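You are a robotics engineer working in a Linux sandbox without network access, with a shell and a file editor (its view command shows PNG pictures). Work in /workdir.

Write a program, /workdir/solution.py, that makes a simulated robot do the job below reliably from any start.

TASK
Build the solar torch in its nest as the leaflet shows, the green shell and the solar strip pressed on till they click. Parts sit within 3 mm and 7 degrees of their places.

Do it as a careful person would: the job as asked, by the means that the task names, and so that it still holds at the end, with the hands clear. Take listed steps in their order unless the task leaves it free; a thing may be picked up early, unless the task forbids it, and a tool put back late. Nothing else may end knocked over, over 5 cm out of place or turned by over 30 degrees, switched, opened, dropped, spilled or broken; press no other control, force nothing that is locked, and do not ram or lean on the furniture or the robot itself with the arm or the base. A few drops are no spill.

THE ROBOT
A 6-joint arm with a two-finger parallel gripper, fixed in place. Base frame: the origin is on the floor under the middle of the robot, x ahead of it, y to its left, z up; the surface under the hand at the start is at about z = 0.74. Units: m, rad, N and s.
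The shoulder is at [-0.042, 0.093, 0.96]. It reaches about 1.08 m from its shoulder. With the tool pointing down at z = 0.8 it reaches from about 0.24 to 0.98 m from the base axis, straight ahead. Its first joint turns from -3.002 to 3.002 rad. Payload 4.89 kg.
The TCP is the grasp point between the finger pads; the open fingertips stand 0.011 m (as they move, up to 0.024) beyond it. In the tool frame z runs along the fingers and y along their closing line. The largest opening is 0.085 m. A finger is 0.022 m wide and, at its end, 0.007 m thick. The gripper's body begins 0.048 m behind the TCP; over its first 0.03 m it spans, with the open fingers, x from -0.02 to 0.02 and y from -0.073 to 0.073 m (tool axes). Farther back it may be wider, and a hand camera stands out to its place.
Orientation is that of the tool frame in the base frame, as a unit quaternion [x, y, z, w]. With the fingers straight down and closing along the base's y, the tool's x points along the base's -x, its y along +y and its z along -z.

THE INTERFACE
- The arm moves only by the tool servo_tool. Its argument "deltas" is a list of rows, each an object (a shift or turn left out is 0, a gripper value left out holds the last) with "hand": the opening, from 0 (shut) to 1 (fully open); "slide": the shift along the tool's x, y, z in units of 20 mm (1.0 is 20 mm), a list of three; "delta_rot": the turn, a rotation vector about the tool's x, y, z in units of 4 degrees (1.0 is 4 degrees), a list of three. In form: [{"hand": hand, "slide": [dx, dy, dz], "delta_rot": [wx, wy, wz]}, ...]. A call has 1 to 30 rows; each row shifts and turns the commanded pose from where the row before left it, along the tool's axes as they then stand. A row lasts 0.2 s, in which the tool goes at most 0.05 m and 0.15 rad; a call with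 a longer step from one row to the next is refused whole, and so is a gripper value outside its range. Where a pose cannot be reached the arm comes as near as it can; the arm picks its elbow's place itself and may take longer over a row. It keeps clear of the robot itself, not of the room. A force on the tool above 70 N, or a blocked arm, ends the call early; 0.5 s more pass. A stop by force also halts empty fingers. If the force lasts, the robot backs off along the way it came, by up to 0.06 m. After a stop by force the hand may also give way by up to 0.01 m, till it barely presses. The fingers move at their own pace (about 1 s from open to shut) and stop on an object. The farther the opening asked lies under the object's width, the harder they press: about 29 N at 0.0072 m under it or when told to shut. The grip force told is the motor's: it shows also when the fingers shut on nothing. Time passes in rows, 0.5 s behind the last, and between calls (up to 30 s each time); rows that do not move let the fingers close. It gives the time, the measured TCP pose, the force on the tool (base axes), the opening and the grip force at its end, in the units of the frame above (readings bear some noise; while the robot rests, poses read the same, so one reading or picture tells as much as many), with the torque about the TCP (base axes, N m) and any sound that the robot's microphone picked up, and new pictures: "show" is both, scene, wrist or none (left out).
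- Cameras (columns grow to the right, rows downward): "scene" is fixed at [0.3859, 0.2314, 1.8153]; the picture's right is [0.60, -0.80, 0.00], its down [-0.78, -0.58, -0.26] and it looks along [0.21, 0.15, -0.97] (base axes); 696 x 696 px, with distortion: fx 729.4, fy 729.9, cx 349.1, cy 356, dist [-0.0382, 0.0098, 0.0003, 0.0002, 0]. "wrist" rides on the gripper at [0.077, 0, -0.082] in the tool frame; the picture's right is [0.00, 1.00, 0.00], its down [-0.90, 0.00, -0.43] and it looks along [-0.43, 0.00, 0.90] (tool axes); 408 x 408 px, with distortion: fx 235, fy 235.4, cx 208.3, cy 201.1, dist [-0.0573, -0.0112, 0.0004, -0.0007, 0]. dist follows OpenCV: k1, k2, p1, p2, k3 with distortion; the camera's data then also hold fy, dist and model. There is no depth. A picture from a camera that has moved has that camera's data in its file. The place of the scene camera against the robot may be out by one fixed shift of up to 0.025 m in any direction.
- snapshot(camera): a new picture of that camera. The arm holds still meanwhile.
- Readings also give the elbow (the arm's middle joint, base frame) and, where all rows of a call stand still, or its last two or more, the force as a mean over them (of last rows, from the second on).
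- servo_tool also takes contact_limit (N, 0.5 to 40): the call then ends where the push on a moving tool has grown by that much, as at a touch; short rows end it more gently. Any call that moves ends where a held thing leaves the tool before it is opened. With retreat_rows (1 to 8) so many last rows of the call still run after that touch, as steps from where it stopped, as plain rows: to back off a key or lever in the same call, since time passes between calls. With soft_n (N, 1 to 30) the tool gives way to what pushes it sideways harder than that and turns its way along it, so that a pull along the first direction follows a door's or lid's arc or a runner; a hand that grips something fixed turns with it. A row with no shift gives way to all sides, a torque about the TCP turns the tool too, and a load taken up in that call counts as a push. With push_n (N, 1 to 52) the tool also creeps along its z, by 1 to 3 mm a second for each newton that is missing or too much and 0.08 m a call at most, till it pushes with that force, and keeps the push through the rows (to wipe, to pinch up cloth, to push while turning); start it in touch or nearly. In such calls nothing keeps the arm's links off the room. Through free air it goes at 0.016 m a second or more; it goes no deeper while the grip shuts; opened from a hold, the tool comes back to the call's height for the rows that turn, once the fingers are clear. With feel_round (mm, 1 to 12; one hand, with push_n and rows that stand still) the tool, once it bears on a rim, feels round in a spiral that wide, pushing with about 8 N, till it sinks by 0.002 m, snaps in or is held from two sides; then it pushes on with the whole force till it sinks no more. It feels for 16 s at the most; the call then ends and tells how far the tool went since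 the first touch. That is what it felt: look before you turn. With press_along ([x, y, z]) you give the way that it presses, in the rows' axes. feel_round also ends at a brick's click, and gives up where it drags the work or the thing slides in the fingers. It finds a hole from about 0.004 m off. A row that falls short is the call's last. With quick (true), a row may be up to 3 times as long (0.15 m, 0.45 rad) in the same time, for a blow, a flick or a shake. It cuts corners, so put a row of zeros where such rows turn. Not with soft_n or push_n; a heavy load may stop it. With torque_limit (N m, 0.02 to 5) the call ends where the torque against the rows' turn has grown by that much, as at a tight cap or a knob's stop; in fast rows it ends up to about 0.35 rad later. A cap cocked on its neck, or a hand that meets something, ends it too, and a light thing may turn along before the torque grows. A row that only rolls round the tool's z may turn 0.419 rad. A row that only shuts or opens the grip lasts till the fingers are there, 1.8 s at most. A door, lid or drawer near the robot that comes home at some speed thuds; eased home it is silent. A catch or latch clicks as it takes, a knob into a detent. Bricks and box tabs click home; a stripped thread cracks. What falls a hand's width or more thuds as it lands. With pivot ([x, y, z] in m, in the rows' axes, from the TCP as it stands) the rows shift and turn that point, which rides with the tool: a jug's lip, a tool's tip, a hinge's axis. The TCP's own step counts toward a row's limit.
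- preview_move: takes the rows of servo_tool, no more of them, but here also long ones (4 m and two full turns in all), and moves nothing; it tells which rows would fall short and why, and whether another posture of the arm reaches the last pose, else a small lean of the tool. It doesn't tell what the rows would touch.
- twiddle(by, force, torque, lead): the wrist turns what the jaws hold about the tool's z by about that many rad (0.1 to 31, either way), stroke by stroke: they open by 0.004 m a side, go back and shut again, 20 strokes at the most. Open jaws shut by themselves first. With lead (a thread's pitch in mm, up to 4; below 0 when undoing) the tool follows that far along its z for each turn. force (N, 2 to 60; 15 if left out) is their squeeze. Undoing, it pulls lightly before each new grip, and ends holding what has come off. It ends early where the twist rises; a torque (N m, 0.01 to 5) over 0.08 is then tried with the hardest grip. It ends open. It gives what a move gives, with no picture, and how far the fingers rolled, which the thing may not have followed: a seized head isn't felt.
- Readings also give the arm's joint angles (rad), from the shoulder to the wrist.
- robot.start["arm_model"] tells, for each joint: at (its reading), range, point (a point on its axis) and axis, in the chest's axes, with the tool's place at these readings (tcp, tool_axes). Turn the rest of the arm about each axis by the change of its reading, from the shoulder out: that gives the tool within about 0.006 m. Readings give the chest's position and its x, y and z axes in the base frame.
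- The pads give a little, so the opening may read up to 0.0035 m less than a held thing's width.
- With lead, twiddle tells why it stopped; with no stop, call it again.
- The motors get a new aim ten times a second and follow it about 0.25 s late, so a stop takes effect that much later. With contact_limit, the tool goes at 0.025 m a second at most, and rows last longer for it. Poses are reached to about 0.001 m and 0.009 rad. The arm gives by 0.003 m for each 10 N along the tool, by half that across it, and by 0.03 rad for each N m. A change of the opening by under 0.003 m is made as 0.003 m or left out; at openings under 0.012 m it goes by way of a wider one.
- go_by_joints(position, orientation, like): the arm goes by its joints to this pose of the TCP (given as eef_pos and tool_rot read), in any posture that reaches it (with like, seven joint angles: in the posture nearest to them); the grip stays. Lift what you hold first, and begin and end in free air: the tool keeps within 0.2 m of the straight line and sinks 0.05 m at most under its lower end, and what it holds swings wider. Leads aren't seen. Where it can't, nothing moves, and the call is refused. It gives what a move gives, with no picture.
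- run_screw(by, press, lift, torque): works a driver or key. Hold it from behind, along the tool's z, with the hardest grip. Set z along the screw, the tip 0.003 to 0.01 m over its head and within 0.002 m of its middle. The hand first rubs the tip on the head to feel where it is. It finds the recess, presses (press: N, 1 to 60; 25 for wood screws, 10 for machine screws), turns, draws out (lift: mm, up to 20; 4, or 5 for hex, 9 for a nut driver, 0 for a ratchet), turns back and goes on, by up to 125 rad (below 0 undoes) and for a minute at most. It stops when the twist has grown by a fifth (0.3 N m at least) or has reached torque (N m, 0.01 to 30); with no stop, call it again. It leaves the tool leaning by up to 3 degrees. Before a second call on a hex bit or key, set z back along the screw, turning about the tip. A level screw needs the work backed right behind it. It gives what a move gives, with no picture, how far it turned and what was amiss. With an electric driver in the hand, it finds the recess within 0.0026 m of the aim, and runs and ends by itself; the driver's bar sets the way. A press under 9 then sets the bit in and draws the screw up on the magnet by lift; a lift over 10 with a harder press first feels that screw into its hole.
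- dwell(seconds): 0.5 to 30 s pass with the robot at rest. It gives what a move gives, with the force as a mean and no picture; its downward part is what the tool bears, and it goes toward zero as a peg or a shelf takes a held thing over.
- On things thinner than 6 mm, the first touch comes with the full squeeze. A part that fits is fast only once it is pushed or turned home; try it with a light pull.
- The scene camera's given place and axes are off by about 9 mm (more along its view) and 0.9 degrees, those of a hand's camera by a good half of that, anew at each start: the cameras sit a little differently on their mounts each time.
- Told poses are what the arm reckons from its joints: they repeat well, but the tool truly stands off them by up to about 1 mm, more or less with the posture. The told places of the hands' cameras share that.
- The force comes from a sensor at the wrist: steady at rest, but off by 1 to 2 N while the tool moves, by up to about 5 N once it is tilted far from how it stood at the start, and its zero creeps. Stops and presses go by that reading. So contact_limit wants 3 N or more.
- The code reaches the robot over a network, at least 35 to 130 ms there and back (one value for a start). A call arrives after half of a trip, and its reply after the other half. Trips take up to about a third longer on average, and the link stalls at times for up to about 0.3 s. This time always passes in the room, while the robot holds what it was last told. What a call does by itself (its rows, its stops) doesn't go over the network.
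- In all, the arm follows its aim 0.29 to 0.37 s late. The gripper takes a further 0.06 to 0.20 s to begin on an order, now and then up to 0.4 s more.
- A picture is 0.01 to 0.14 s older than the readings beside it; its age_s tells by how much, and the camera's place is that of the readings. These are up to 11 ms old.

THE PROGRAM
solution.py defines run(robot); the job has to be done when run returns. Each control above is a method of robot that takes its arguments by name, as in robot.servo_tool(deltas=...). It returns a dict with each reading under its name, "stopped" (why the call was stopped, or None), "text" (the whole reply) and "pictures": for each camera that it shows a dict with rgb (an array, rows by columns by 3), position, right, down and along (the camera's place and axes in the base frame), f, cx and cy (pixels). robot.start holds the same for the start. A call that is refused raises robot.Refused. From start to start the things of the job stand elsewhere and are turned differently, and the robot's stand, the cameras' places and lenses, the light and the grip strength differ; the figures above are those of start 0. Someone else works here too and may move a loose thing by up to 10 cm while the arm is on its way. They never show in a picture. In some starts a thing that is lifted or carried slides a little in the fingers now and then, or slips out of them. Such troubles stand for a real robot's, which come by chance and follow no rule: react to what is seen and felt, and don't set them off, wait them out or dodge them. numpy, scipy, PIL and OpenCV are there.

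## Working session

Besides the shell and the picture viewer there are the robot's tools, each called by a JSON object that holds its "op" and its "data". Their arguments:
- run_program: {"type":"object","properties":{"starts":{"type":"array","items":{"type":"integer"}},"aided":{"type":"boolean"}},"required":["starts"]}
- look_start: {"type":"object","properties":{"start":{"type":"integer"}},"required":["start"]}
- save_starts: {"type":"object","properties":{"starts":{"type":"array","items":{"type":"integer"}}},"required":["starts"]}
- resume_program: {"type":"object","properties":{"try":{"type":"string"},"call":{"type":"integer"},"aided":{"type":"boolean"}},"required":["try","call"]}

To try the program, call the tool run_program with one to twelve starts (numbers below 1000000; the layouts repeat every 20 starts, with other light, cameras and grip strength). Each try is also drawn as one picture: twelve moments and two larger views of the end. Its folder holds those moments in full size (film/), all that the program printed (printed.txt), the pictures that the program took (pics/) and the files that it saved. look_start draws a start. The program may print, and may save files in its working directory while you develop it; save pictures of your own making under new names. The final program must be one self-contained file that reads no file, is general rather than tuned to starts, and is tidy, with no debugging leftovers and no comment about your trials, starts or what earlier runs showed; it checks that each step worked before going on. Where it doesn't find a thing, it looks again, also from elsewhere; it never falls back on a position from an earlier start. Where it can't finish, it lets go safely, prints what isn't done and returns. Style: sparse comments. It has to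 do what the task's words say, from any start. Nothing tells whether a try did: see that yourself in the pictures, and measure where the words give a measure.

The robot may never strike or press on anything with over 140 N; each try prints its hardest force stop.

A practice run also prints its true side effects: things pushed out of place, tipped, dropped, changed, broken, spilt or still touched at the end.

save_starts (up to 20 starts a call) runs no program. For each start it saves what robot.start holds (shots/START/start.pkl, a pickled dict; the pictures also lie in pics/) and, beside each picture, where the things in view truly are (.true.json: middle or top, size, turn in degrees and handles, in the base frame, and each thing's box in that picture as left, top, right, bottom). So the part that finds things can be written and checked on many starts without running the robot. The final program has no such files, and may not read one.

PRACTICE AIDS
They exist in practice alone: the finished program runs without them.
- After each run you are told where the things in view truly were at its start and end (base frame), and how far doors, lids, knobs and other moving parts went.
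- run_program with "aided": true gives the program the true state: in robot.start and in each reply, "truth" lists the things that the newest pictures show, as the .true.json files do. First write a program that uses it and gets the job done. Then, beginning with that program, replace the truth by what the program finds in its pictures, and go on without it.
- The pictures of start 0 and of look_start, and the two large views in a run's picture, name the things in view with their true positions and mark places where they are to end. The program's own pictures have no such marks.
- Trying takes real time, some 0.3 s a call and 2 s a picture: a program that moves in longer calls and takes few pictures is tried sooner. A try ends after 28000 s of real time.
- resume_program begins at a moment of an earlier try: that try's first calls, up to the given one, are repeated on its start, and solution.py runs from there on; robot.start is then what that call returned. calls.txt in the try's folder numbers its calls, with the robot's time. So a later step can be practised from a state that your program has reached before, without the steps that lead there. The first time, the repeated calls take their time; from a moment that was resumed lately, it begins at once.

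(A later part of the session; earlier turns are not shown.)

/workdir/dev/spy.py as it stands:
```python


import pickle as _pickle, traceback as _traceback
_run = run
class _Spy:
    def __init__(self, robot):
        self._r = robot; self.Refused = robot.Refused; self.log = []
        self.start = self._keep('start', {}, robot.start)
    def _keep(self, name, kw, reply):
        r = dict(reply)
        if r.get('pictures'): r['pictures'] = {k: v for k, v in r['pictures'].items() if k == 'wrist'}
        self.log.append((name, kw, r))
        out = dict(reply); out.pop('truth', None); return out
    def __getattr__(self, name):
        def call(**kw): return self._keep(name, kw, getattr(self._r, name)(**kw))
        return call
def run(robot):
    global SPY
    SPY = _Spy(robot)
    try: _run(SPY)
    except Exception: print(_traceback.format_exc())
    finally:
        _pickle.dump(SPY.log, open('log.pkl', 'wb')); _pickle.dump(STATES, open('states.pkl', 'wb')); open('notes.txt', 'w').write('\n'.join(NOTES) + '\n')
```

```bash
cd /workdir; ls; ls dev src; wc -l src/*; cat dev/build.sh; cat dev/build_inject.sh
```

```text
__pycache__
dev
pics
runs
shots
solution.py
src
start0
dev:
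all.py
arm.py
base.py
build.sh
build_inject.sh
build_resume.sh
cal10.pkl
cam.py
cases.txt
final.py
inject.py
lib.py
low0.pkl
low1.pkl
mkcases.py
mont.py
nest0.pkl
notes.py
prep10.py
rack0.pkl
replay.py
resume.py
see.py
slips.py
spy.py
sub.py
sumup.py
t1.py
t_a.py
t_b.py
t_bias.py
t_case.py
t_down.py
t_duel.py
t_empty.py
t_hand.py
t_lf.py
t_loc.py
t_low.py
t_low2.py
t_mid.py
t_nest.py
t_nf.py
t_off.py
t_parts.py
t_plan.py
t_poss.py
t_rack.py
t_rack2.py
t_rank.py
t_reg.py
t_reg2.py
t_seat.py
t_sv.py
t_sv2.py
t_table.py
t_true.py
t_up.py
t_up2.py
t_way.py
t_way2.py
tr.py
truth.pkl
tune.py
vis.py
way_battery.pkl
way_board.pkl
x1.py
x2.py
x3.py
x4.py
x5.py

src:
a_geometry.py
b_shapes.py
c_things.py
d_vision.py
e_arm.py
f_bench.py
g_job.py
   73 src/a_geometry.py
  265 src/b_shapes.py
  113 src/c_things.py
  435 src/d_vision.py
  150 src/e_arm.py
  179 src/f_bench.py
  451 src/g_job.py
 1666 total
#!/bin/bash
cd /workdir; cat src/[a-z]_*.py dev/notes.py dev/spy.py > solution.py; python3 -m py_compile solution.py && python3 -m pyflakes solution.py 2>/dev/null | head
#!/bin/bash
cd /workdir; dev/build.sh; cat dev/inject.py >> solution.py; echo "POOL, COUNT = $1, $2" >> solution.py; python3 -m py_compile solution.py
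```

```bash
cd /workdir; cat src/a_geometry.py src/b_shapes.py src/c_things.py
```

```text
"""Builds the solar torch in its nest.

Everything is found by matching shape models to pictures of the wrist camera, which is calibrated
on the fingers and the nest first. Poses are 4 x 4 matrices in metres; shapes are given in mm.
"""
from dataclasses import dataclass
from functools import lru_cache
from itertools import product

import cv2
import numpy as np
from scipy.spatial import ConvexHull
from scipy.spatial.transform import Rotation

MM = 0.001
DEG = np.pi / 180
X, Y, Z = np.eye(3)


# ---------------------------------------------------------------- poses

def frame(shift=(0, 0, 0), turn=(0, 0, 0)):
    pose = np.eye(4)
    pose[:3, :3] = cv2.Rodrigues(np.array(turn, float))[0]
    pose[:3, 3] = shift
    return pose


def flat(position, yaw):
    return frame(position, yaw * Z)


def from_axes(position, y, z):
    pose = frame(position)
    pose[:3, :3] = np.array([np.cross(y, z), y, z]).T
    return pose


def inv(pose):
    out = np.eye(4)
    out[:3, :3] = pose[:3, :3].T
    out[:3, 3] = -pose[:3, :3].T @ pose[:3, 3]
    return out


def apply(pose, points):
    return np.asarray(points) @ pose[:3, :3].T + pose[:3, 3]


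def moved(pose, shift=(0, 0, 0), turn=(0, 0, 0)):
    """The pose shifted, and turned about its own origin, along the base's axes."""
    out = frame(pose[:3, 3] + shift, turn)
    out[:3, :3] = out[:3, :3] @ pose[:3, :3]
    return out


def turn_of(pose):
    return Rotation.from_matrix(pose[:3, :3]).as_rotvec()


def yaw_of(pose):
    return np.arctan2(pose[1, 0], pose[0, 0])


def apart(a, b):
    """Distance and angle between two poses."""
    return np.linalg.norm(a[:3, 3] - b[:3, 3]), np.linalg.norm(turn_of(inv(a) @ b))


def unit(v):
    return v / (np.linalg.norm(v, axis=-1, keepdims=True) + 1e-12)


# ---------------------------------------------------------------- shapes

TABLE, DARK, PALE, RED, YELLOW, GREEN, BOARD, WOOD, NAVY, GLASS, PAPER, ANY = range(12)
PLAIN, HOLLOW, BLANK, SHINY = range(4)


class Model:
    """Convex solids as (points, colour, kind) and lines as (points, normal of their surface).

    A hollow solid shows only its round outline and hides none of the lines; a blank one shows no edges;
    a shiny one mirrors the bench, so its edges count less.
    """

    def __init__(self, solids, lines=()):
        points, ends, normals, planes, owners, self.solids = [], [], [], [], [], []
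        count = 0
        for corners, colour, kind in solids:
            corners = np.array(corners, float) * MM
            hull = ConvexHull(corners)
            faces = hull.equations
            planes.append(faces[np.unique(faces.round(5), axis=0, return_index=True)[1]])
            self.solids.append(slice(count, count + len(corners)))
            for i, k in product(range(len(faces)), range(3)):
                j = hull.neighbors[i, k]
                pair = faces[[i, j], :3]
                cut = kind == HOLLOW and max(np.abs(pair[:, 0]).max(), pair[:, 2].max()) > 0.9999
                if i < j and pair[0] @ pair[1] < 0.9999 and kind != BLANK and not cut:
                    ends.append(np.delete(hull.simplices[i], k) + count)
                    normals.append(pair)
                    owners.append(kind)
            points.append(corners)
            count += len(corners)
        for path, normal in lines:
            for i in range(count, count + len(path) - 1):
                ends.append((i, i + 1))
                normals.append((normal, normal))
                owners.append(PLAIN)
            points.append(np.array(path, float) * MM)
            count += len(path)
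        self.points = np.vstack(points)
        self.ends = np.array(ends, int).reshape(-1, 2)
        self.normals = np.array(normals, float).reshape(-1, 2, 3)
        bend = (self.normals[:, 0] * self.normals[:, 1]).sum(1)
        self.outer, self.worth = np.array(owners) == HOLLOW, np.where(np.array(owners) == SHINY, 0.3, 1)
        self.sharp = ((bend < 0.6) | (bend > 0.99995)) & ~self.outer
        self.colours = np.array([colour for _, colour, _ in solids])
        self.hollow = np.array([kind == HOLLOW for _, _, kind in solids])
        self.planes = np.vstack(planes)
        self.first = np.cumsum([0] + [len(p) for p in planes[:-1]])
        self.low, self.high = self.points.min(0), self.points.max(0)
        self.middle = (self.low + self.high) / 2
        self.radius = np.linalg.norm(self.points - self.middle, axis=1).max()

    def cast(self, eye, points, grow=-0.12 * MM):
        """At which share of the way from the eye to each point each solid is entered; inf if never."""
        height = self.planes[:, :3] @ eye + self.planes[:, 3] - grow
        rate = (points - eye) @ self.planes[:, :3].T
        rate[np.abs(rate) < 1e-12] = 1e-12
        share = -height / rate
        enter = np.maximum.reduceat(np.where(rate < 0, share, -np.inf), self.first, axis=1)
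        leave = np.minimum.reduceat(np.where(rate > 0, share, np.inf), self.first, axis=1)
        return np.where((enter < leave) & (leave > 0), enter, np.inf)

    def hits(self, pose, eye, points, grow=0.0):
        """The first such share and the colour met there, with the model at a pose."""
        eye, points = apply(inv(pose), eye), apply(inv(pose), points)
        near = np.linalg.norm(np.cross(unit(points - eye), self.middle - eye), axis=1) < self.radius + abs(grow)
        share, colour = np.full(len(points), np.inf), np.zeros(len(points), int)
        for chunk in np.array_split(np.flatnonzero(near), near.sum() // 4000 + 1):
            shares = self.cast(eye, points[chunk], grow)
            share[chunk], colour[chunk] = shares.min(1), self.colours[shares.argmin(1)]
        return share, colour

    def distances(self, points):
        """The signed distances of the points from the model, or a little less."""
        return np.maximum.reduceat(points @ self.planes[:, :3].T + self.planes[:, 3], self.first, axis=1).min(1)

    def distance(self, points, far=0.03):
        return self.distances(points[((points > self.low - far) & (points < self.high + far)).all(1)]).min(initial=far)

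    def outline(self, eye, step):
        """Points on the edges seen from the eye, step radians apart, with the edges' directions and worth."""
        a, b = self.points[self.ends[:, 0]], self.points[self.ends[:, 1]]
        facing = (self.normals * unit(eye - (a + b) / 2)[:, None]).sum(2)
        seen = (facing[:, 0] * facing[:, 1] < 0) | (self.sharp & (facing.max(1) > 0.05))
        steps = np.linalg.norm(unit(a - eye) - unit(b - eye), axis=1) / step
        counts = np.where(seen & (steps > 0.4), np.ceil(steps), 0).astype(int)
        edge = np.repeat(np.arange(len(counts)), counts)
        share = (np.arange(len(edge)) - np.repeat(np.cumsum(counts) - counts, counts) + 0.5) / counts[edge]
        points = a[edge] + (b - a)[edge] * share[:, None]
        free = ~((self.cast(eye, points) < 1) & (self.outer[edge, None] | ~self.hollow)).any(1)
        return points[free], unit(b - a)[edge[free]], self.worth[edge[free]]

    @lru_cache(None)
    def skin(self, step):
        """Points along all the edges."""
        a, b = self.points[self.ends[:, 0]], self.points[self.ends[:, 1]]
        points = np.vstack([np.linspace(p, q, int(np.linalg.norm(q - p) / step) + 2) for p, q in zip(a, b)])
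        return points[np.unique(np.floor(points / step * 2), axis=0, return_index=True)[1]]


def box(x0, x1, y0, y1, z0, z1):
    return list(product((x0, x1), (y0, y1), (z0, z1)))


def prism(axis, outline, a, b):
    return [np.insert(np.array(p, float), axis, t) for p in outline for t in (a, b)]


def turned(*profile, sides=24):
    """A round body about x, from (x, radius) pairs."""
    return [(x, r * np.cos(a), r * np.sin(a)) for x, r in profile for a in np.arange(sides) * 2 * np.pi / sides]


def arch(side, power, *profile):
    """Half a body above (side 1) or below z = 0, from (x, half width, height) sections."""
    angles = np.linspace(0, np.pi, 15)
    across = np.sign(np.cos(angles)) * np.abs(np.cos(angles)) ** (2 / power)
    up = np.abs(np.sin(angles).round(9)) ** (2 / power)
    return [(x, w * u, side * h * v) for x, w, h in profile for u, v in zip(across, up)]


def line(z, *path):
    return [(x, y, z) for x, y in path], Z


def loop(x0, x1, y0, y1, z):
    return line(z, (x0, y0), (x1, y0), (x1, y1), (x0, y1), (x0, y0))


def circle(x, y, z, radius):
    return line(z, *[(x + radius * np.cos(a), y + radius * np.sin(a)) for a in np.linspace(0, 2 * np.pi, 11)])


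def shell(side, colour, kind):
    body = arch(side, 3.9, (-84, 17.2, 13.4), (-82.8, 19.8, 16), (-80, 21, 17.1), (50, 21, 17.1))
    head = arch(side, 2, (34, 19, 14), (49, 25.2, 25), (55, 27, 27), (63, 28.1, 28.1), (73.8, 28.1, 28.1))
    bezel = arch(side, 2, (70, 26.1, 26.1), (84.2, 26.1, 26.1))
    return [(points, colour, kind) for points in (body, head, bezel)]


def lower_shell():
    rim = [(-84, 0), (-84, 17), (-82.8, 19.8), (-80, 21), (34, 21), (39, 21.7), (44, 23.1), (49, 25.1), (54, 26.7),
           (59, 27.7), (64, 28.1), (74, 28.1), (74.5, 26.2), (84.2, 26.2), (84.2, 20.6), (80.7, 20.6), (80.7, 23.7),
           (77, 23.7), (77, 20.5), (75, 20.5), (75, 23), (69.8, 23), (69.8, 25.5)]
    solids = shell(-1, YELLOW, HOLLOW)
    lines = [loop(22.5, 41, -8.3, 8.3, -4), loop(24.2, 39.4, -6.5, 6.5, -4), loop(43.2, 45.2, -12, 12, -2.6)]
    lines += [loop(x - 1, x + 1, y, 17, -2.9) for x, y in ((-56.9, -17), (-8.8, -17), (-2.8, -5), (16.2, -5))]
    for s in (1, -1):
        solids.append((box(-80, 34, s * 18.7, s * 20, -8, 0), YELLOW, BLANK))
        lines += [line(0, *[(x, s * y) for x, y in rim]), line(0, (-81, 0), (-81, s * 18.55), (34, s * 18.55)),
                  loop(46.8, 50.9, s * 8.4, s * 20.8, 0)]
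        lines += [line(0, (x - 1.1, s * 18), (x - 1.1, s * 13.4), (x + 1.1, s * 13.4), (x + 1.1, s * 18))
                  for x in (-69.8, -61.7, -47.8, -17.8)]
    return Model(solids, lines)


def upper_shell():
    pads = [(box(-11.5, 31.5, s * 19, s * 22, 2, 11), ANY, BLANK) for s in (1, -1)]
    rim = (box(-58, 35, -14.5, 14.5, 10, 18.2), GREEN, BLANK)
    return Model(shell(1, GREEN, PLAIN) + pads + [rim], [loop(-56.5, 33.7, -13.3, 13.3, 18.3)])


def nest():
    def post(inner, outer, top):
        return [(inner, 8), (outer, 8), (outer, top), (inner + 2.3 * np.sign(inner), top), (inner, top - 2.3)]

    solids = [box(-112, 112, -50, 50, 0, 8), box(60, 72, -12, 12, 8, 12.1)]
    solids += [prism(1, post(s * 85, s * 95, 31.5), -12, 12) for s in (1, -1)]
    for a, b in ((-74, -58), (2, 18)):
        solids += [box(a, b, -21.35, 21.35, 8, 23.3)] + [prism(0, post(s * 21.35, s * 33, 35.4), a, b) for s in (1, -1)]
    return Model([(points, PALE, PLAIN) for points in solids])


def rack():
    shown = [box(-125, 125, -35, 35, 0, 7.8)] + [box(-90 + s * 1.3, -90 + s * 7.6, -20, 20, 7.8, 16.5) for s in (1, -1)]
    shown += [box(x - 3, x + 3, -20, 20, 7.8, 18) for x in (39.5, 103)]
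    cradle = [box(-40, -34, -13, 13, 7.8, 23), box(-18, -10, -18, 18, 7.8, 12)]
    return Model([(points, WOOD, PLAIN) for points in shown] + [(points, WOOD, BLANK) for points in cradle])


def pin_block():
    solids = [(box(-7, 7, -13, 13, 0, 20.8), PALE, PLAIN), (box(-15, -7, -10.4, 10.4, 0, 1.7), PALE, PLAIN)]
    solids += [(box(-14.5, -7, s * 5.4, s * 7.2, 4.9, 11.1), ANY, PLAIN) for s in (1, -1)]
    return Model(solids, [loop(-0.9, 4.05, s * 4.8, s * 7.8, 20.9) for s in (1, -1)])


def battery():
    solids = [(box(-22.2, 12.2, -12.9, 12.9, 0, 22), DARK, BLANK), (box(12.2, 22.2, -12.9, 12.9, 0, 21.5), DARK, BLANK),
              (box(12.2, 22.2, -12.9, 12.9, 21.5, 22), RED, BLANK), (box(-22.2, 22.2, -12.9, 12.9, 0, 22), ANY, SHINY)]
    return Model(solids, [line(22, (12.2, -12.9), (12.2, 12.9)), loop(-22.2, 22.2, -12.9, 12.9, 22)])


def circuit_board():
    outline = [(u * (7.8 - dx), 0.85 + v * (5 - dy)) for u, v in product((1, -1), repeat=2) for dx, dy in ((1.2, 0), (0, 1.2))]
    solids = [(box(-13.5, 13.5, -13, 13, 0, 1.7), BOARD, PLAIN), (prism(2, outline, 1.7, 13.6), RED, PLAIN),
              (box(-3, 3, -10.6, -8.4, 1.7, 3), WOOD, PLAIN)]
    solids += [(box(x - 1.7, x + 1.7, 8.2, 10.8, 1.7, 3), DARK, BLANK) for x in (-9, -3, 3, 9)]
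    return Model(solids, [circle(s * 9.55, -9.1, 1.7, 2.1) for s in (1, -1)])


def switch():
    solids = [(box(-6.9, 6.9, -5.95, 5.95, 0, 12.9), ANY, SHINY), (box(-6.9, 6.9, -5.95, 5.95, 12.9, 19.5), DARK, PLAIN)]
    return Model(solids, [loop(x - 0.6, x + 0.6, -1.3, 1.3, 21.2) for x in (-4.4, 0, 4.4)])


def lamp_cup():
    pieces = [turned((-14, 8), (-7.4, 8), sides=16), turned((-7.4, 8.3), (2.1, 15.6), (11.5, 20.5)), turned((11.5, 22.6), (14, 22.6))]
    return Model([(points, GLASS, PLAIN) for points in pieces])


def solar_strip():
    return Model([(box(-43.7, 43.7, -12.4, 12.4, 0, 2.8), NAVY, PLAIN), (box(-43, 43, -11.7, 11.7, 0, 0.5), DARK, BLANK)])


def leaflet():
    return Model([(prism(0, [(0, 0), (149, 265), (193, 0)], -210, 210), PAPER, PLAIN)])


def corner(left, back):
    return Model([(box(left - 900, left, -900, 900, 0, 900), ANY, BLANK), (box(-900, 900, back, back + 900, 0, 900), ANY, BLANK)])


def tip(gap):
    """How far the fingertips stand beyond the TCP."""
    return np.interp(gap / MM, [0, 9, 17, 30, 42, 51, 68.5, 85.3], [24.1, 24.5, 24.4, 23.5, 22.3, 20.9, 17, 11]) * MM


def pad(gap, side):
    end, inner = tip(gap) / MM, gap / MM / 2
    outline = [(s * x, end - z) for s in (1, -1) for x, z in ((8, 0), (11, 3), (11, 37.5))]
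    return prism(1, outline, side * inner, side * (inner + 6.65))


def finger_pads(gap):
    end, inner = tip(gap) / MM, gap / MM / 2
    solids, lines = [], []
    for s in (1, -1):
        solids += [(pad(gap, s), DARK, PLAIN), (box(-13, 13, s * (inner + 6.7), s * 75, -60, end - 6), DARK, BLANK)]
        lines.append(([(11, s * (inner + 1.5), end - z) for z in (3, 37.5)], X))
    return Model(solids, lines)


@lru_cache(None)
def gripper(gap_mm):
    """The fingers and the palm, in the tool's frame."""
    end, inner = tip(gap_mm * MM) / MM, gap_mm / 2
    solids = [box(-20, 20, -73, 73, -78, -48), box(-36, 36, -36, 36, -78, -66)]
    for s in (1, -1):
        back = [(8, 3, 7, end - 5), (10, 3, 12, end - 13), (12, 3, 15, end - 38)]
        link = [(15, inner + 4, inner + 21, end - 35), (20, 0.45 * inner + 2, 64 + 0.2 * inner, -50)]
        solids += [pad(gap_mm * MM, s),
                   [p for x, a, b, z in back for p in box(-x, x, s * (inner + a), s * (inner + b), z, z)],
                   [p for x, a, b, z in link for p in box(-x, x, s * a, s * b, z, z)]]
    return Model([(points, DARK, PLAIN) for points in solids])


@lru_cache(None)
def hand_points(gap_mm):
    """Points on the gripper, its camera and the wrist."""
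    bulk = [box(30, 97, -24, 24, -120, -68), box(-62, 40, -40, 40, -160, -95), box(-55, 55, -55, 55, -300, -160)]
    pads = Model([(pad(gap_mm * MM, s), DARK, PLAIN) for s in (1, -1)])
    return np.vstack([pads.skin(3 * MM), gripper(gap_mm).skin(9 * MM), Model([(p, DARK, PLAIN) for p in bulk]).skin(0.025)])


# ---------------------------------------------------------------- things

@dataclass
class WayIn:
    """Heights in mm over a part's place: where it can first catch, how high it may come to rest, and how low
    the fingertips may go. Also how far it is felt about where it catches, and swerves towards the head near the end."""

    lead: float
    slack: float
    floor: float = -99.0
    feel: float = 0.0
    ahead: float = 0.0


@dataclass(eq=False)
class Thing:
    """Lengths in mm.

    ups: the directions that can point up when it lies on a top, the usual one first.
    seat: its place in the torch, from the middle of the plane where the shells meet.
    grips: (x, y, height of the fingertips, turn, width) from above, the best first.
    holds: (middle, closing axis, width) for taking it from any side.
    symmetry: HALF if a half turn about z changes nothing, ROUND if no turn about x does.
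    """

    name: str
    model: Model
    ups: tuple = (Z,)
    seat: tuple = None
    way_in: WayIn = None
    grips: tuple = ()
    holds: tuple = ()
    symmetry: int = 0
    pose: np.ndarray = None

    @property
    def middle(self):
        return apply(self.pose, self.model.middle)

    @property
    def foot(self):
        """The point of the top that bears it, under its middle."""
        return np.r_[self.middle[:2], apply(self.pose, self.model.points)[:, 2].min()]

    def on_end(self, pose):
        return self.model.radius > 0.04 and abs(pose[2, 0]) > 0.9

    def resting(self, up, yaw, point):
        """Its pose with that direction up and its middle over a point of the top that bears it."""
        up = unit(np.array(up, float))
        pose = frame(turn=yaw * Z) @ inv(from_axes((0, 0, 0), unit(np.cross(up, X if abs(up[0]) < 0.8 else -Z)), up))
        pose[:3, 3] = point - apply(pose, self.model.middle) * (1, 1, 0) - (self.model.points @ up).min() * Z
        return pose

    def looks_like(self, pose, all_round=False):
        """The poses that can't be told from this one; of a round thing that lies, those with y level."""
        if self.symmetry == HALF:
            return [pose, pose @ frame(turn=np.pi * Z)]
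        if self.symmetry != ROUND:
            return [pose]
        axis = pose[:3, 0]
        sides = [flat(Z, yaw * DEG)[:3, 1] for yaw in range(0, 360, 30)] if abs(axis[2]) > 0.95 else [np.cross(Z, axis)]
        poses = [from_axes(pose[:3, 3], unit(y - axis * (axis @ y)), unit(np.cross(axis, y))) for y in sides]
        return poses + [p @ frame(turn=np.pi * X) for p in poses if all_round]

    def like(self, pose, wanted):
        """Of the poses that look the same, the one nearest to the wanted one."""
        if self.symmetry == ROUND:
            axis = pose[:3, 0] * (-1 if self.model.high[0] < 3 * MM and pose[:3, 0] @ wanted[:3, 0] < 0 else 1)
            y = unit(wanted[:3, 1] - axis * (axis @ wanted[:3, 1]) + np.cross(wanted[:3, 2], axis))
            return from_axes(pose[:3, 3], y, np.cross(axis, y))
        if self.symmetry == HALF and pose[:3, 0] @ wanted[:3, 0] < 0:
            return pose @ frame(turn=np.pi * Z)
        return pose


HALF, ROUND = 1, 2
PARTING = 39.9 * MM
RACK_PLACES = {"lamp cup": (-27, 0, 30.7), "lens": (-90, 0, 30.5), "solar strip": (75, 0, 18)}


def make_parts():
    """The parts in the leaflet's order."""
    return [
        Thing("lower shell", lower_shell(), [(0.077, 0, 1)], (0, 0, 0), WayIn(14, 5),
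              [(x, 0, z, 0, 42) for z in (-14, -9) for x in (-12, -22, -34, -44)],
              [((x, 0, -6), Y, 42) for x in (0, 20, -25, -55)]),
        Thing("pin block", pin_block(), [Z, -X, Y, -Y, X, -Z, (1, 0, -0.78)], (-65.5, 0, -13), WayIn(13, 5.7, 13.7, 3),
              [(0, 0, z, 0, 26) for z in (10.5, 14, 16.5)],
              [((0, 0, 10.5), Y, 26), ((0, 0, 16), X, 14), ((0, 0, 10.4), Z, 21)]),
        Thing("battery", battery(), [Z, Y, -Y, -Z, X, -X], (-32.85, 0, -13), WayIn(13, 5.7, 13.7, 3),
              [(x, 0, z, 0, 26) for z in (10.5, 14, 17) for x in (0, -9, 9)],
              [((0, 0, 11), Y, 26), ((0, 0, 11), X, 45), ((0, 0, 11), Z, 22)]),
        Thing("circuit board", circuit_board(), [Z, (1, 0, -0.5), (-1, 0, -0.5), (0, -1, -0.55), -Z, (0, 1, -0.65)],
              (6.7, 0, -2.9), WayIn(5.5, 3.4, 3.7, 2), [(0, 0.85, z, 0, 10) for z in (5, 8)],
              [((0, 0.85, 9), Y, 10), ((0, 0.85, 9), X, 15.6), ((0, 0, 1), Y, 26), ((0, 0, 1), X, 27), ((0, 0.85, 6.8), Z, 13.6)]),
        Thing("switch", switch(), [Z, Y, X, -Z], (31.8, 0, -13), WayIn(10, 4.8, 13.7, 3),
              [(0, 0, z, 0, 12) for z in (13, 15.5)],
              [((0, 0, 10), Y, 12), ((0, 0, 10), X, 14), ((0, 0, 10), Z, 20)], HALF),
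        Thing("lamp cup", lamp_cup(), [(0.57, 0, 1), -X, X], (60.3, 0, -0.4), WayIn(11, 2.5, 0.9, ahead=1.4),
              [(12.7, 0, z, 0, 45) for z in (-1, 2.5)],
              [((12.7, 0, 0), Y, 45), ((-10.7, 0, 0), Y, 16)], ROUND),
        Thing("lens", Model([(turned((-1.1, 22.4), (1.1, 22.4)), GLASS, PLAIN)]), [X], (78.85, 0, -1.2), WayIn(11, 5, 24.2),
              [(0, 0, z, 90, 2.3) for z in (15.5,)], [((0, 0, 0), Y, 45)], ROUND),
        Thing("green shell", upper_shell(), [Z, (0.077, 0, -1)], (0, 0, 0), WayIn(7, 3.9, -4),
              [(x, 0, z, 0, 42) for z in (1.5, 5) for x in (-10, 8, -26, -42)],
              [((x, 0, 6), Y, 42) for x in (0, 20, -25, -55)]),
        Thing("solar strip", solar_strip(), [Z, -Z, Y], (-11.4, 0, 18.6), WayIn(3.7, 2.9, 0.7),
              [(x, 0, z, 0, 25) for z in (-1, 0.5, 1.2) for x in (0, -10, 10)],
              [((x, 0, 1.4), Y, 25) for x in (0, -15, 15)], HALF),
    ]
```

```bash
cd /workdir; cat src/d_vision.py
```

```text
# ---------------------------------------------------------------- vision

# Mean and spread of each colour: log brightness against the table's, red - green, yellow - blue.
PALETTE = np.array([
    [(0.0, -0.22, -0.29), (0.5, 0.06, 0.075)],
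    [(-0.7, 0.0, -0.02), (0.36, 0.07, 0.09)],
    [(0.3, 0.03, 0.05), (0.36, 0.055, 0.075)],
    [(-0.25, 0.8, 0.5), (0.45, 0.3, 0.19)],
    [(-0.2, 0.28, 1.08), (0.5, 0.13, 0.27)],
    [(-0.15, -1.25, 0.75), (0.4, 0.35, 0.24)],
    [(-0.6, -0.46, 0.13), (0.4, 0.19, 0.13)],
    [(0.1, 0.24, 0.41), (0.4, 0.07, 0.1)],
    [(-1.15, -0.05, -0.33), (0.3, 0.1, 0.27)],
    [(0.25, -0.02, -0.01), (0.25, 0.1, 0.14)],
    [(0.1, 0.05, 0.3), (0.6, 0.15, 0.3)],
], np.float32)


class View:
    """A picture of the wrist camera, with the hand's pose and opening."""

    def __init__(self, picture, tool, gap, mount):
        self.tool, self.gap, self.mount = tool, gap, mount
        rgb = np.asarray(picture["rgb"], np.float32)
        self.size = np.array(rgb.shape[1::-1])
        self.focal = np.array([picture["f"], picture.get("fy", picture["f"])])
        self.centre = np.array([picture["cx"], picture["cy"]])
        self.dist = np.array(picture.get("dist", np.zeros(5)), float)
        mix = np.array([[1 / 3, 1 / 3, 1 / 3], [1, -1, 0], [0.5, 0.5, -1]], np.float32)
        self.image = rgb @ mix.T * np.float32([1, 0.7, 0.8])
        tones = cv2.GaussianBlur(rgb, (0, 0), 0.7) @ mix.T
        level = tones[..., :1] + 10
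        tones = np.dstack([np.log(level), tones[..., 1:] / level])
        table = (np.abs(tones[..., 1:] - PALETTE[TABLE, 0, 1:]) < 0.11).all(2)
        if table.sum() > 500:
            usual = np.median(tones[table], axis=0)
            tones -= usual - PALETTE[TABLE, 0]
            share = cv2.blur(np.float32(table), (121, 121))
            tones[..., 0] -= 0.7 * cv2.blur(tones[..., 0] * table, (121, 121)) / (share + 0.05)
        else:
            tones[..., 0] -= np.median(tones[..., 0])
        self.tones = tones

    @property
    def pose(self):
        return self.tool @ self.mount

    @property
    def eye(self):
        return self.pose[:3, 3]

    def project(self, points):
        """Pixels of points in the camera's frame."""
        x, y = (points[:, :2] / np.maximum(points[:, 2:], 1e-4)).T
        k1, k2, p1, p2, k3 = self.dist
        r = np.minimum(x * x + y * y, 2.2)
        gain = 1 + r * (k1 + r * (k2 + r * k3))
        return self.centre + self.focal * np.stack([x * gain + 2 * p1 * x * y + p2 * (r + 2 * x * x),
                                                    y * gain + p1 * (r + 2 * y * y) + 2 * p2 * x * y], 1)

    def inside(self, pixels):
        return ((pixels > 3) & (pixels < self.size - 4)).all(1)

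    def masked(self, points, margin):
        """Which points are behind the gripper."""
        return gripper(round(self.gap / MM)).hits(self.tool, self.eye, points, margin)[0] < 1

    def sees(self, point):
        return self.inside(self.project(apply(inv(self.pose), [point])))[0] and not self.masked([point], 3 * MM)[0]


def camera_pose(picture):
    return from_axes(picture["position"], unit(np.array(picture["down"])), unit(np.array(picture["along"])))


def sample(image, pixels):
    pixels = np.asarray(pixels, np.float32)
    return cv2.remap(image, pixels[..., 0], pixels[..., 1], cv2.INTER_CUBIC, borderMode=cv2.BORDER_REPLICATE)


class Edges:
    """A model's visible edges, each point paired with an edge of the picture within reach (pixels)."""

    SPACING = 2.0

    def __init__(self, view, model, seen, reach, hidden):
        self.view = view
        points, directions, worth = model.outline(inv(seen)[:3, 3], self.SPACING / view.focal[0])
        local = apply(seen, points)
        pixels = view.project(local)
        keep = view.inside(pixels) & (local[:, 2] > 0.02) & ~hidden(apply(view.pose, local))
        self.points, pixels = points[keep], pixels[keep]
        along = unit(view.project(apply(seen, self.points + 1e-4 * directions[keep])) - pixels)
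        self.normals = along @ np.array([[0, 1], [-1, 0]])
        self.targets, self.weights, self.clear = pixels, np.zeros(len(pixels)), np.zeros(len(pixels))
        if len(pixels) == 0:
            return
        across = np.abs(self.normals @ pixels.T - (self.normals * pixels).sum(1, keepdims=True))
        beside = np.abs(along @ pixels.T - (along * pixels).sum(1, keepdims=True)) < 0.6 * self.SPACING
        self.clear = worth[keep] * np.interp(np.where(beside & (across > 0.35), across, 99).min(1), [1.6, 3.2], [0.1, 1])
        steps = np.arange(-np.ceil(reach) - 1.5, np.ceil(reach) + 1.6, 0.5)
        path = pixels[:, None] + self.normals[:, None] * steps[:, None]
        profile = sum(sample(view.image, path + along[:, None] * t) for t in (-0.9, 0, 0.9)) / 3
        slope = np.linalg.norm(profile[:, 3:] - profile[:, :-3], axis=2) / 1.5
        where, inner = (steps[3:] + steps[:-3]) / 2, slope[:, 1:-1]
        peaks = (inner >= slope[:, :-2]) & (inner > slope[:, 2:])
        appeal = peaks * np.sqrt(inner) * np.exp(-0.5 * (where[1:-1] / (0.7 * reach)) ** 2)
        peak, rows = appeal.argmax(1) + 1, np.arange(len(pixels))
        left, top, right = (slope[rows, peak + i] for i in (-1, 0, 1))
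        offset = where[peak] + 0.25 * np.clip((left - right) / np.minimum(left - 2 * top + right, -1e-6), -1, 1)
        self.targets = pixels + self.normals * offset[:, None]
        self.weights = self.clear * (appeal.max(1) > 0) * np.interp(top, [2.5, 6, 14], [0, 0.6, 1])

    def errors(self, seen):
        return ((self.view.project(apply(seen, self.points)) - self.targets) * self.normals).sum(1)


def solve(terms, spread, reaches):
    """The unknowns that lay the models on the pictures' edges, and the share of edges that then match.

    A term is (view, model, its pose in the camera's frame as a function of the unknowns, test for hidden points).
    """
    spread = np.array(spread, float)
    x = np.zeros(len(spread))
    for reach in reaches:
        matches = [(Edges(view, model, seen(x), reach, hidden), seen) for view, model, seen, hidden in terms]
        for _ in range(2):
            hessian, gradient = np.diag(spread ** -2), x / spread ** 2
            for edges, seen in matches:
                error = edges.errors(seen(x))
                slopes = np.array([edges.errors(seen(x + step)) - error for step in 1e-6 * np.eye(len(x))]) / 1e-6
                weight = edges.weights / (1 + (error / (0.35 * reach)) ** 2) ** 2
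                hessian, gradient = hessian + slopes * weight @ slopes.T, gradient + slopes @ (weight * error)
            x = x - np.linalg.solve(hessian, gradient)
    matched = sum(edges.weights @ np.exp(-0.5 * (edges.errors(seen(x)) / 0.6) ** 2) for edges, seen in matches)
    return x, matched / (sum(edges.clear.sum() for edges, _ in matches) + 5)


def best(found):
    return max(found, key=lambda item: item[0], default=(-1, None))


def nothing(points):
    return np.zeros(len(points), bool)


def hidden_by(view, others):
    def hidden(points):
        out = view.masked(points, 0.7 * MM)
        for other in others:
            out |= other.model.hits(other.pose, view.eye, points, -2 * MM * other.model.hollow.any())[0] < 0.995
        return out

    return hidden


def fit(model, views, pose, others, shift, turn, reaches=(4, 3, 2, 1.5), axes=np.eye(3)):
    """Refines a pose by edges; shift (mm) and turn (degrees) tell how far off it may be along the axes."""
    centre = frame(model.middle)

    def placed(x):
        return moved(pose @ centre, axes @ x[:3], axes @ x[3:]) @ inv(centre)

    terms = [(v, model, lambda x, back=inv(v.pose): back @ placed(x), hidden_by(v, others)) for v in views]
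    x, quality = solve(terms, np.r_[np.multiply(shift, MM), np.multiply(turn, DEG)], reaches)
    return placed(x), quality


def grain(image, faint):
    """The direction of the edges as vectors of twice their angle; an edge of that faintness counts half."""
    dx, dy = (cv2.Sobel(image, -1, *order, scale=1 / 8).reshape(*image.shape[:2], -1) for order in ((1, 0), (0, 1)))
    xx, yy, xy = (dx * dx).sum(2), (dy * dy).sum(2), (dx * dy).sum(2)
    return np.dstack([xx - yy, 2 * xy]) / (xx + yy + faint ** 2)[..., None]


class Plan:
    """Pictures laid on a level plane, with the evidence for each colour against what is known to be there."""

    def __init__(self, views, centre, half, step, others):
        self.eye, self.centre, self.step = views[0].eye, np.array(centre, float), step
        self.half = int(np.ceil(half / step))
        side = np.arange(-self.half, self.half + 1) * step
        shape = (len(side), len(side))
        self.points = (self.centre + side[None, :, None] * X + side[:, None, None] * Y).reshape(-1, 3)
        sums = np.zeros((len(self.points), ANY + 2), np.float32)
        for view in views:
            pixels = view.project(apply(inv(view.pose), self.points))
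            cells = np.flatnonzero(view.inside(pixels))
            cells = cells[~view.masked(self.points[cells], 1.5 * MM)]
            depth, behind = np.full(len(cells), np.inf), np.full(len(cells), TABLE)
            for other in others:
                share, colour = other.model.hits(other.pose, view.eye, self.points[cells], 0.5 * step)
                share = np.maximum(share, 1.001 * other.model.hollow.any())
                behind, depth = np.where(share < depth, colour, behind), np.minimum(share, depth)
            free = (depth > 1) & (behind != ANY)
            tones = sample(view.tones, pixels.reshape(*shape, 2)).reshape(-1, 1, 3)[cells[free]]
            likeness = np.exp(-0.4 * (((tones - PALETTE[:, 0]) / PALETTE[:, 1]) ** 2).sum(2))
            known = likeness[np.arange(len(tones)), behind[free]][:, None]
            floor = np.maximum(known, 0.06)
            sums[cells[free]] += np.c_[(likeness - floor) / (likeness + floor), np.clip(1 - known / 0.12, 0, 1), np.ones(len(tones))]
        means = (sums / np.maximum(sums[:, -1:], 1)).reshape(*shape, -1)
        self.evidence, self.stray = means[..., :ANY], means[..., ANY]
        self.bare = (means[..., -1] > 0) & (self.stray < 0.1)
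        self.grain = grain(sample(view.image, pixels.reshape(*shape, 2)), 4) * means[..., -1:]

    def point(self, column, row):
        return self.centre + np.array([column - self.half, row - self.half, 0]) * self.step

    def own(self, model):
        return self.evidence[..., np.setdiff1d(model.colours, ANY)].max(2).clip(0)

    def paint(self, model, pose, half):
        """The model's colours on the middle of the plane, and -1 beside it."""
        points = apply(pose, model.points)
        rays = points - self.eye
        spots = self.eye + rays * ((self.centre[2] - self.eye[2]) / np.minimum(rays[:, 2:], -0.02))
        spots = np.int32(((spots - self.centre)[:, :2] / self.step + half) * 16)
        canvas = np.full((2 * half + 1,) * 2, -1, np.int16)
        order = [-np.linalg.norm(rays[solid].mean(0)) if model.colours[i] != ANY else -9 for i, solid in enumerate(model.solids)]
        order[0] = min(order[0], -8) if model.colours[0] == BOARD and pose[2, 2] > 0.5 else order[0]
        for i in np.argsort(order):
            cv2.fillConvexPoly(canvas, cv2.convexHull(spots[model.solids[i]]), int(model.colours[i]), cv2.LINE_8, 4)
        return canvas

    def scores(self, model, pose, half, odd):
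        """How well the model explains the plane at each shift, less what is odd round it; and its area."""
        canvas = self.paint(model, pose, half)
        body = np.uint8(canvas >= 0)
        ring = np.float32(cv2.dilate(body, np.ones((7, 7))) > cv2.dilate(body, np.ones((3, 3))))
        total = -cv2.matchTemplate(odd, ring, cv2.TM_CCORR)
        for colour in np.setdiff1d(model.colours, ANY):
            total += cv2.matchTemplate(np.ascontiguousarray(self.evidence[..., colour]), np.float32(canvas == colour), cv2.TM_CCORR)
        outline = cv2.matchTemplate(self.grain, grain(cv2.GaussianBlur(np.float32(canvas + 1), (3, 3), 0), 0.2), cv2.TM_CCORR)
        return total, outline, ((canvas >= 0) & (canvas != ANY)).sum()


def match_colours(thing, views, poses, reach, others, cells=16):
    """Slides each pose about by up to reach; gives (gain in m2, share of the thing that matches, pose), best first."""
    model = thing.model
    step, half = model.radius / cells, int(1.5 * cells) + 3
    centre = np.mean([apply(pose, model.middle) for pose in poses], axis=0)
    plans = [Plan([view], centre, reach + half * step, step, others) for view in views]
    odds = [0.6 * plan.own(model) + 0.4 * plan.stray for plan in plans]
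    found = []
    for pose in poses:
        colours, outline, area = (sum(a) for a in zip(*(plan.scores(model, pose, half, odd) for plan, odd in zip(plans, odds))))
        total = colours + 0.25 * cells * outline
        row, column = np.unravel_index(total.argmax(), total.shape)
        shift = plans[0].point(column + half, row + half) - centre
        found.append((total.max() * step ** 2, colours[row, column] / (area + 1), moved(pose, shift)))
    return sorted(found, key=lambda item: -item[0])


def blobs(thing, plan):
    """The likeliest places for a thing on a plane."""
    own, size = plan.own(thing.model), thing.model.radius / plan.step
    bump = cv2.GaussianBlur(own, (0, 0), 0.4 * size) - 0.8 * cv2.GaussianBlur(np.maximum(own, plan.stray), (0, 0), size)
    rows, columns = np.nonzero((bump == cv2.dilate(bump, np.ones((int(size) + 2,) * 2))) & (bump > 0.03))
    return [plan.point(columns[i], rows[i]) for i in np.argsort(-bump[rows, columns])]


def find_mount(view):
    """The camera's pose on the hand, roughly, from the fingers in one picture."""
    pads, seen = finger_pads(view.gap), inv(view.mount)
    edges = Edges(view, pads, seen, 1, nothing)
    grey = cv2.GaussianBlur(np.log(view.image[..., 0] + 10), (0, 0), 1.5)
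    slope = np.dstack([cv2.Sobel(grey, -1, 1, 0), cv2.Sobel(grey, -1, 0, 1)])

    def contrast(shift):
        pixels = view.project(apply(seen, edges.points) - shift).round().astype(int).clip(0, view.size - 1)
        return np.sqrt(np.abs((slope[pixels[:, 1], pixels[:, 0]] * edges.normals).sum(1))).mean()

    side, deep = np.arange(-19.5, 20, 1.5) * MM, np.arange(-27, 28, 3) * MM
    rough = view.mount @ frame(max(np.array(list(product(side, side, deep))), key=contrast))
    term = (view, pads, lambda x: inv(rough @ frame(x[:3], x[3:])), nothing)
    x, _ = solve([term], [0.005] * 3 + [0.004] * 3, (4, 3, 2, 1.5))
    return rough @ frame(x[:3], x[3:])


def calibrate(thing, views):
    """The camera's pose on the hand and the thing's pose, from the fingers and from views all round the thing."""
    mount = views[0].mount

    def camera(x):
        return mount @ frame(x[:3], x[3:6])

    def placed(x):
        return moved(thing.pose, x[6:9], x[9:])

    terms = [(v, thing.model, lambda x, v=v: inv(v.tool @ camera(x)) @ placed(x), hidden_by(v, [])) for v in views]
    terms.append((views[0], finger_pads(views[0].gap), lambda x: inv(camera(x)), nothing))
    x, quality = solve(terms, [0.004] * 3 + [0.015] * 3 + [0.005] * 3 + [0.0005, 0.0005, 0.02], (9, 7, 5, 4, 3, 2, 1.5))
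    return camera(x), placed(x), quality


def nearest(views, point):
    return sorted(views, key=lambda v: np.linalg.norm(v.eye - point) + (not v.sees(point + 0.01 * Z)))[:3]


def slide(thing, views, pose, others):
    """The best match of colours with a small turn and shift."""
    radius, centre = thing.model.radius, frame(thing.model.middle)
    poses = [moved(pose @ centre, turn=yaw * DEG * Z) @ inv(centre) for yaw in range(-6, 7, 2)]
    return match_colours(thing, views, poses, min(0.4 * radius, 0.02 + 0.1 * radius), others, 22 if radius < 0.04 else 44)[0]


def refine(thing, views, pose, others):
    """Fits a resting thing's place and heading, by colours and then by edges; gives (merit, pose)."""
    _, share, pose = slide(thing, views, pose, others)
    side = thing.model.radius / MM / 20 + 1.5
    pose, quality = fit(thing.model, views, pose, others, (side, side, 0.5), (0.5, 0.5, 8), (6, 4, 3, 2, 1.5))
    return quality * np.interp(share, [0, 0.15], [0.3, 1]) + share, pose, quality, share


def distinct(thing, poses, count, angle=35):
    """The first of the poses that differ clearly."""
    kept = []
    for pose in poses:
        gaps = (apart(thing.like(pose, other), other) for other in kept)
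        if len(kept) < count and all(turn > angle * DEG or shift > 0.5 * thing.model.radius for shift, turn in gaps):
            kept.append(pose)
    return kept


def search(thing, views, point, reach, others, ups, tries=2):
    """Poses of the thing resting near the point, with their merits, the best first."""
    poses = [thing.resting(up, yaw * DEG, point) for up in ups for yaw in range(0, 360, 10)]
    kept = distinct(thing, [match[2] for match in match_colours(thing, views, poses, reach, others)], tries)
    return sorted((refine(thing, views, pose, others) for pose in kept), key=lambda item: -item[0])


def cover(thing, views, pose, others):
    """The share of the thing's outline in which its colours show."""
    step, shown = thing.model.radius / 22, [[0]]
    for view in views:
        plan = Plan([view], apply(pose, thing.model.middle), 36 * step, step, others)
        canvas = plan.paint(thing.model, pose, plan.half)
        rows, columns = np.nonzero((canvas >= 0) & (canvas != ANY))
        shown.append(plan.evidence[rows, columns, canvas[rows, columns]].clip(0))
    return np.concatenate(shown).mean()


def polish(thing, views, pose, others, resting=False, hops=3):
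    """Fits close pictures, also from all round the pose, since edges can pair up wrongly; gives (merit, pose)."""
    def attempt(start):
        return fit(thing.model, views, start, others, shift, turn, (3, 2.5, 2, 1.5), axes)[::-1]

    axes, thin = flat(Z, yaw_of(pose))[:3, :3], thing.model.high[2] < 3 * MM
    shift, turn = ((1.5, 1.5, 0.5), (0.5, 0.5, 3)) if resting else ((1.5, 1.5, 1.5), (3, 3, 3))
    turn = np.multiply(turn, (0.02 if thin else 1, 1, 1))
    found = attempt(pose)
    for _ in range(hops):
        better = best(attempt(moved(found[1], step * MM * axis)) for axis in axes.T[:3 - resting] for step in (2.2, -2.2))
        if better[0] < found[0] + 0.02:
            break
        found = better
    quality, pose = found
    share = cover(thing, views, pose, others)
    return quality * np.interp(share, [0.03, 0.15], [0, 1]) + 0.2 * share, pose, quality, share


def duel(thing, views, pose, rival, others):
    """How much the colours speak for the rival where it differs from the pose, from -2 to 2."""
    step, votes = thing.model.radius / 30, [np.zeros(50)]
    for view in views:
        plan = Plan([view], apply(pose, thing.model.middle), 56 * step, step, others)
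        evidence = np.dstack([plan.evidence, np.zeros((*plan.stray.shape, 2))])
        one, two = (plan.paint(thing.model, p, plan.half) for p in (pose, rival))
        cells = np.nonzero((one != two) & (one != ANY) & (two != ANY))
        votes.append(evidence[(*cells, two[cells])] - evidence[(*cells, one[cells])])
    return np.concatenate(votes).mean()


def settle(thing, views, found, others):
    """The best of the poses found; edges say little about which way round or up it is, so the colours decide that."""
    (merit, pose, *_), centre = best(found), frame(thing.model.middle)
    for rival in [item[1] for item in found if item[0] > merit - 0.15]:
        if apart(thing.like(rival, pose), pose)[1] > 60 * DEG and duel(thing, views, pose, rival, others) > 0.15:
            pose = rival
    twin = pose @ centre @ frame(turn=np.pi * Z) @ inv(centre)
    return polish(thing, views, twin, others, True)[1] if duel(thing, views, pose, twin, others) > 0.15 else pose


def possible(thing, pose, others, top):
    """Whether the thing could lie so without cutting into the bench's top or another thing."""
    points = apply(pose, thing.model.skin(thing.model.radius / 5))
    for other in others:
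        local = apply(inv(other.pose), points)
        if other.model.hollow.any():
            depths = other.model.distances(local[local[:, 2] < -5 * MM])
            if depths.min(initial=0) < -2.5 * MM and depths.max() > 0:
                return False
        elif other.model.distance(local, 0.001) < -(6 if other.seat else 3.5) * MM:
            return False
        elif thing.symmetry == other.symmetry == ROUND and other.model.distance(local.mean(0)[None]) < 0:
            return False
    return points[:, 2].min() > top - 3.5 * MM


def propped(thing, pose, others):
    points = apply(pose, thing.model.skin(thing.model.radius / 10))
    return any(other.model.distance(apply(inv(other.pose), points)) < 3 * MM for other in others)


def rummage(thing, views, point, reach, others):
    """Poses of the thing lying anyhow on others, over a point of the bench's top."""
    count = np.arange(0.5, 50)
    height, around = 1 - count / 25, count * 2.39996
    ups = np.c_[np.sqrt(1 - height ** 2)[:, None] * np.c_[np.cos(around), np.sin(around)], height]
    if thing.symmetry == ROUND:
        ups = [(np.sin(pitch * DEG), 0, np.cos(pitch * DEG)) for pitch in range(-84, 90, 14)]
    elif thing.model.radius > 0.04:
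        ups = [np.add(up, (x, y, 0)) for x, y, up in product((0, 0.25, -0.25), (0, 0.5, -0.5), thing.ups)]
    turns = [thing.resting(up, yaw * DEG, point) for up in ups for yaw in range(0, 360, 20 if thing.model.radius < 0.04 else 8)]
    matches = []
    for height in np.arange(0.01, 0.07, 0.008):
        poses = [moved(pose, point + height * Z - apply(pose, thing.model.middle)) for pose in turns]
        poses = [pose for pose in poses if apply(pose, thing.model.points)[:, 2].min() > point[2] - 0.006]
        if poses:
            matches += [m for m in match_colours(thing, views, poses, reach, others, 11)[:80] if possible(thing, m[2], others, point[2])]
    return distinct(thing, [match[2] for match in sorted(matches, key=lambda item: -item[0])], 60, 18)


def shortlist(thing, views, poses, others, top):
    """Fits rough poses in all six ways, and the best few again with some turns; their merit is cut for that freedom."""
    centre, found = frame(thing.model.middle), []
    for hops in (0, 1, 2):
        poses = [fit(thing.model, views, pose, others, (3, 3, 4), (12, 12, 12), (7, 5, 4, 3))[0] for pose in poses]
        found += [polish(thing, views, pose, others, hops=hops) for pose in poses if possible(thing, pose, others, top)]
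        found.sort(key=lambda item: -item[0])
        poses = [pose @ centre @ frame(turn=turn * DEG * axis) @ inv(centre)
                 for pose in distinct(thing, [item[1] for item in found], 4 - 2 * hops) for axis in (X, Y, Z) for turn in (12, -12)]
    return [(merit - 0.06, pose, *more) for merit, pose, *more in found[:4] if propped(thing, pose, others)]
```

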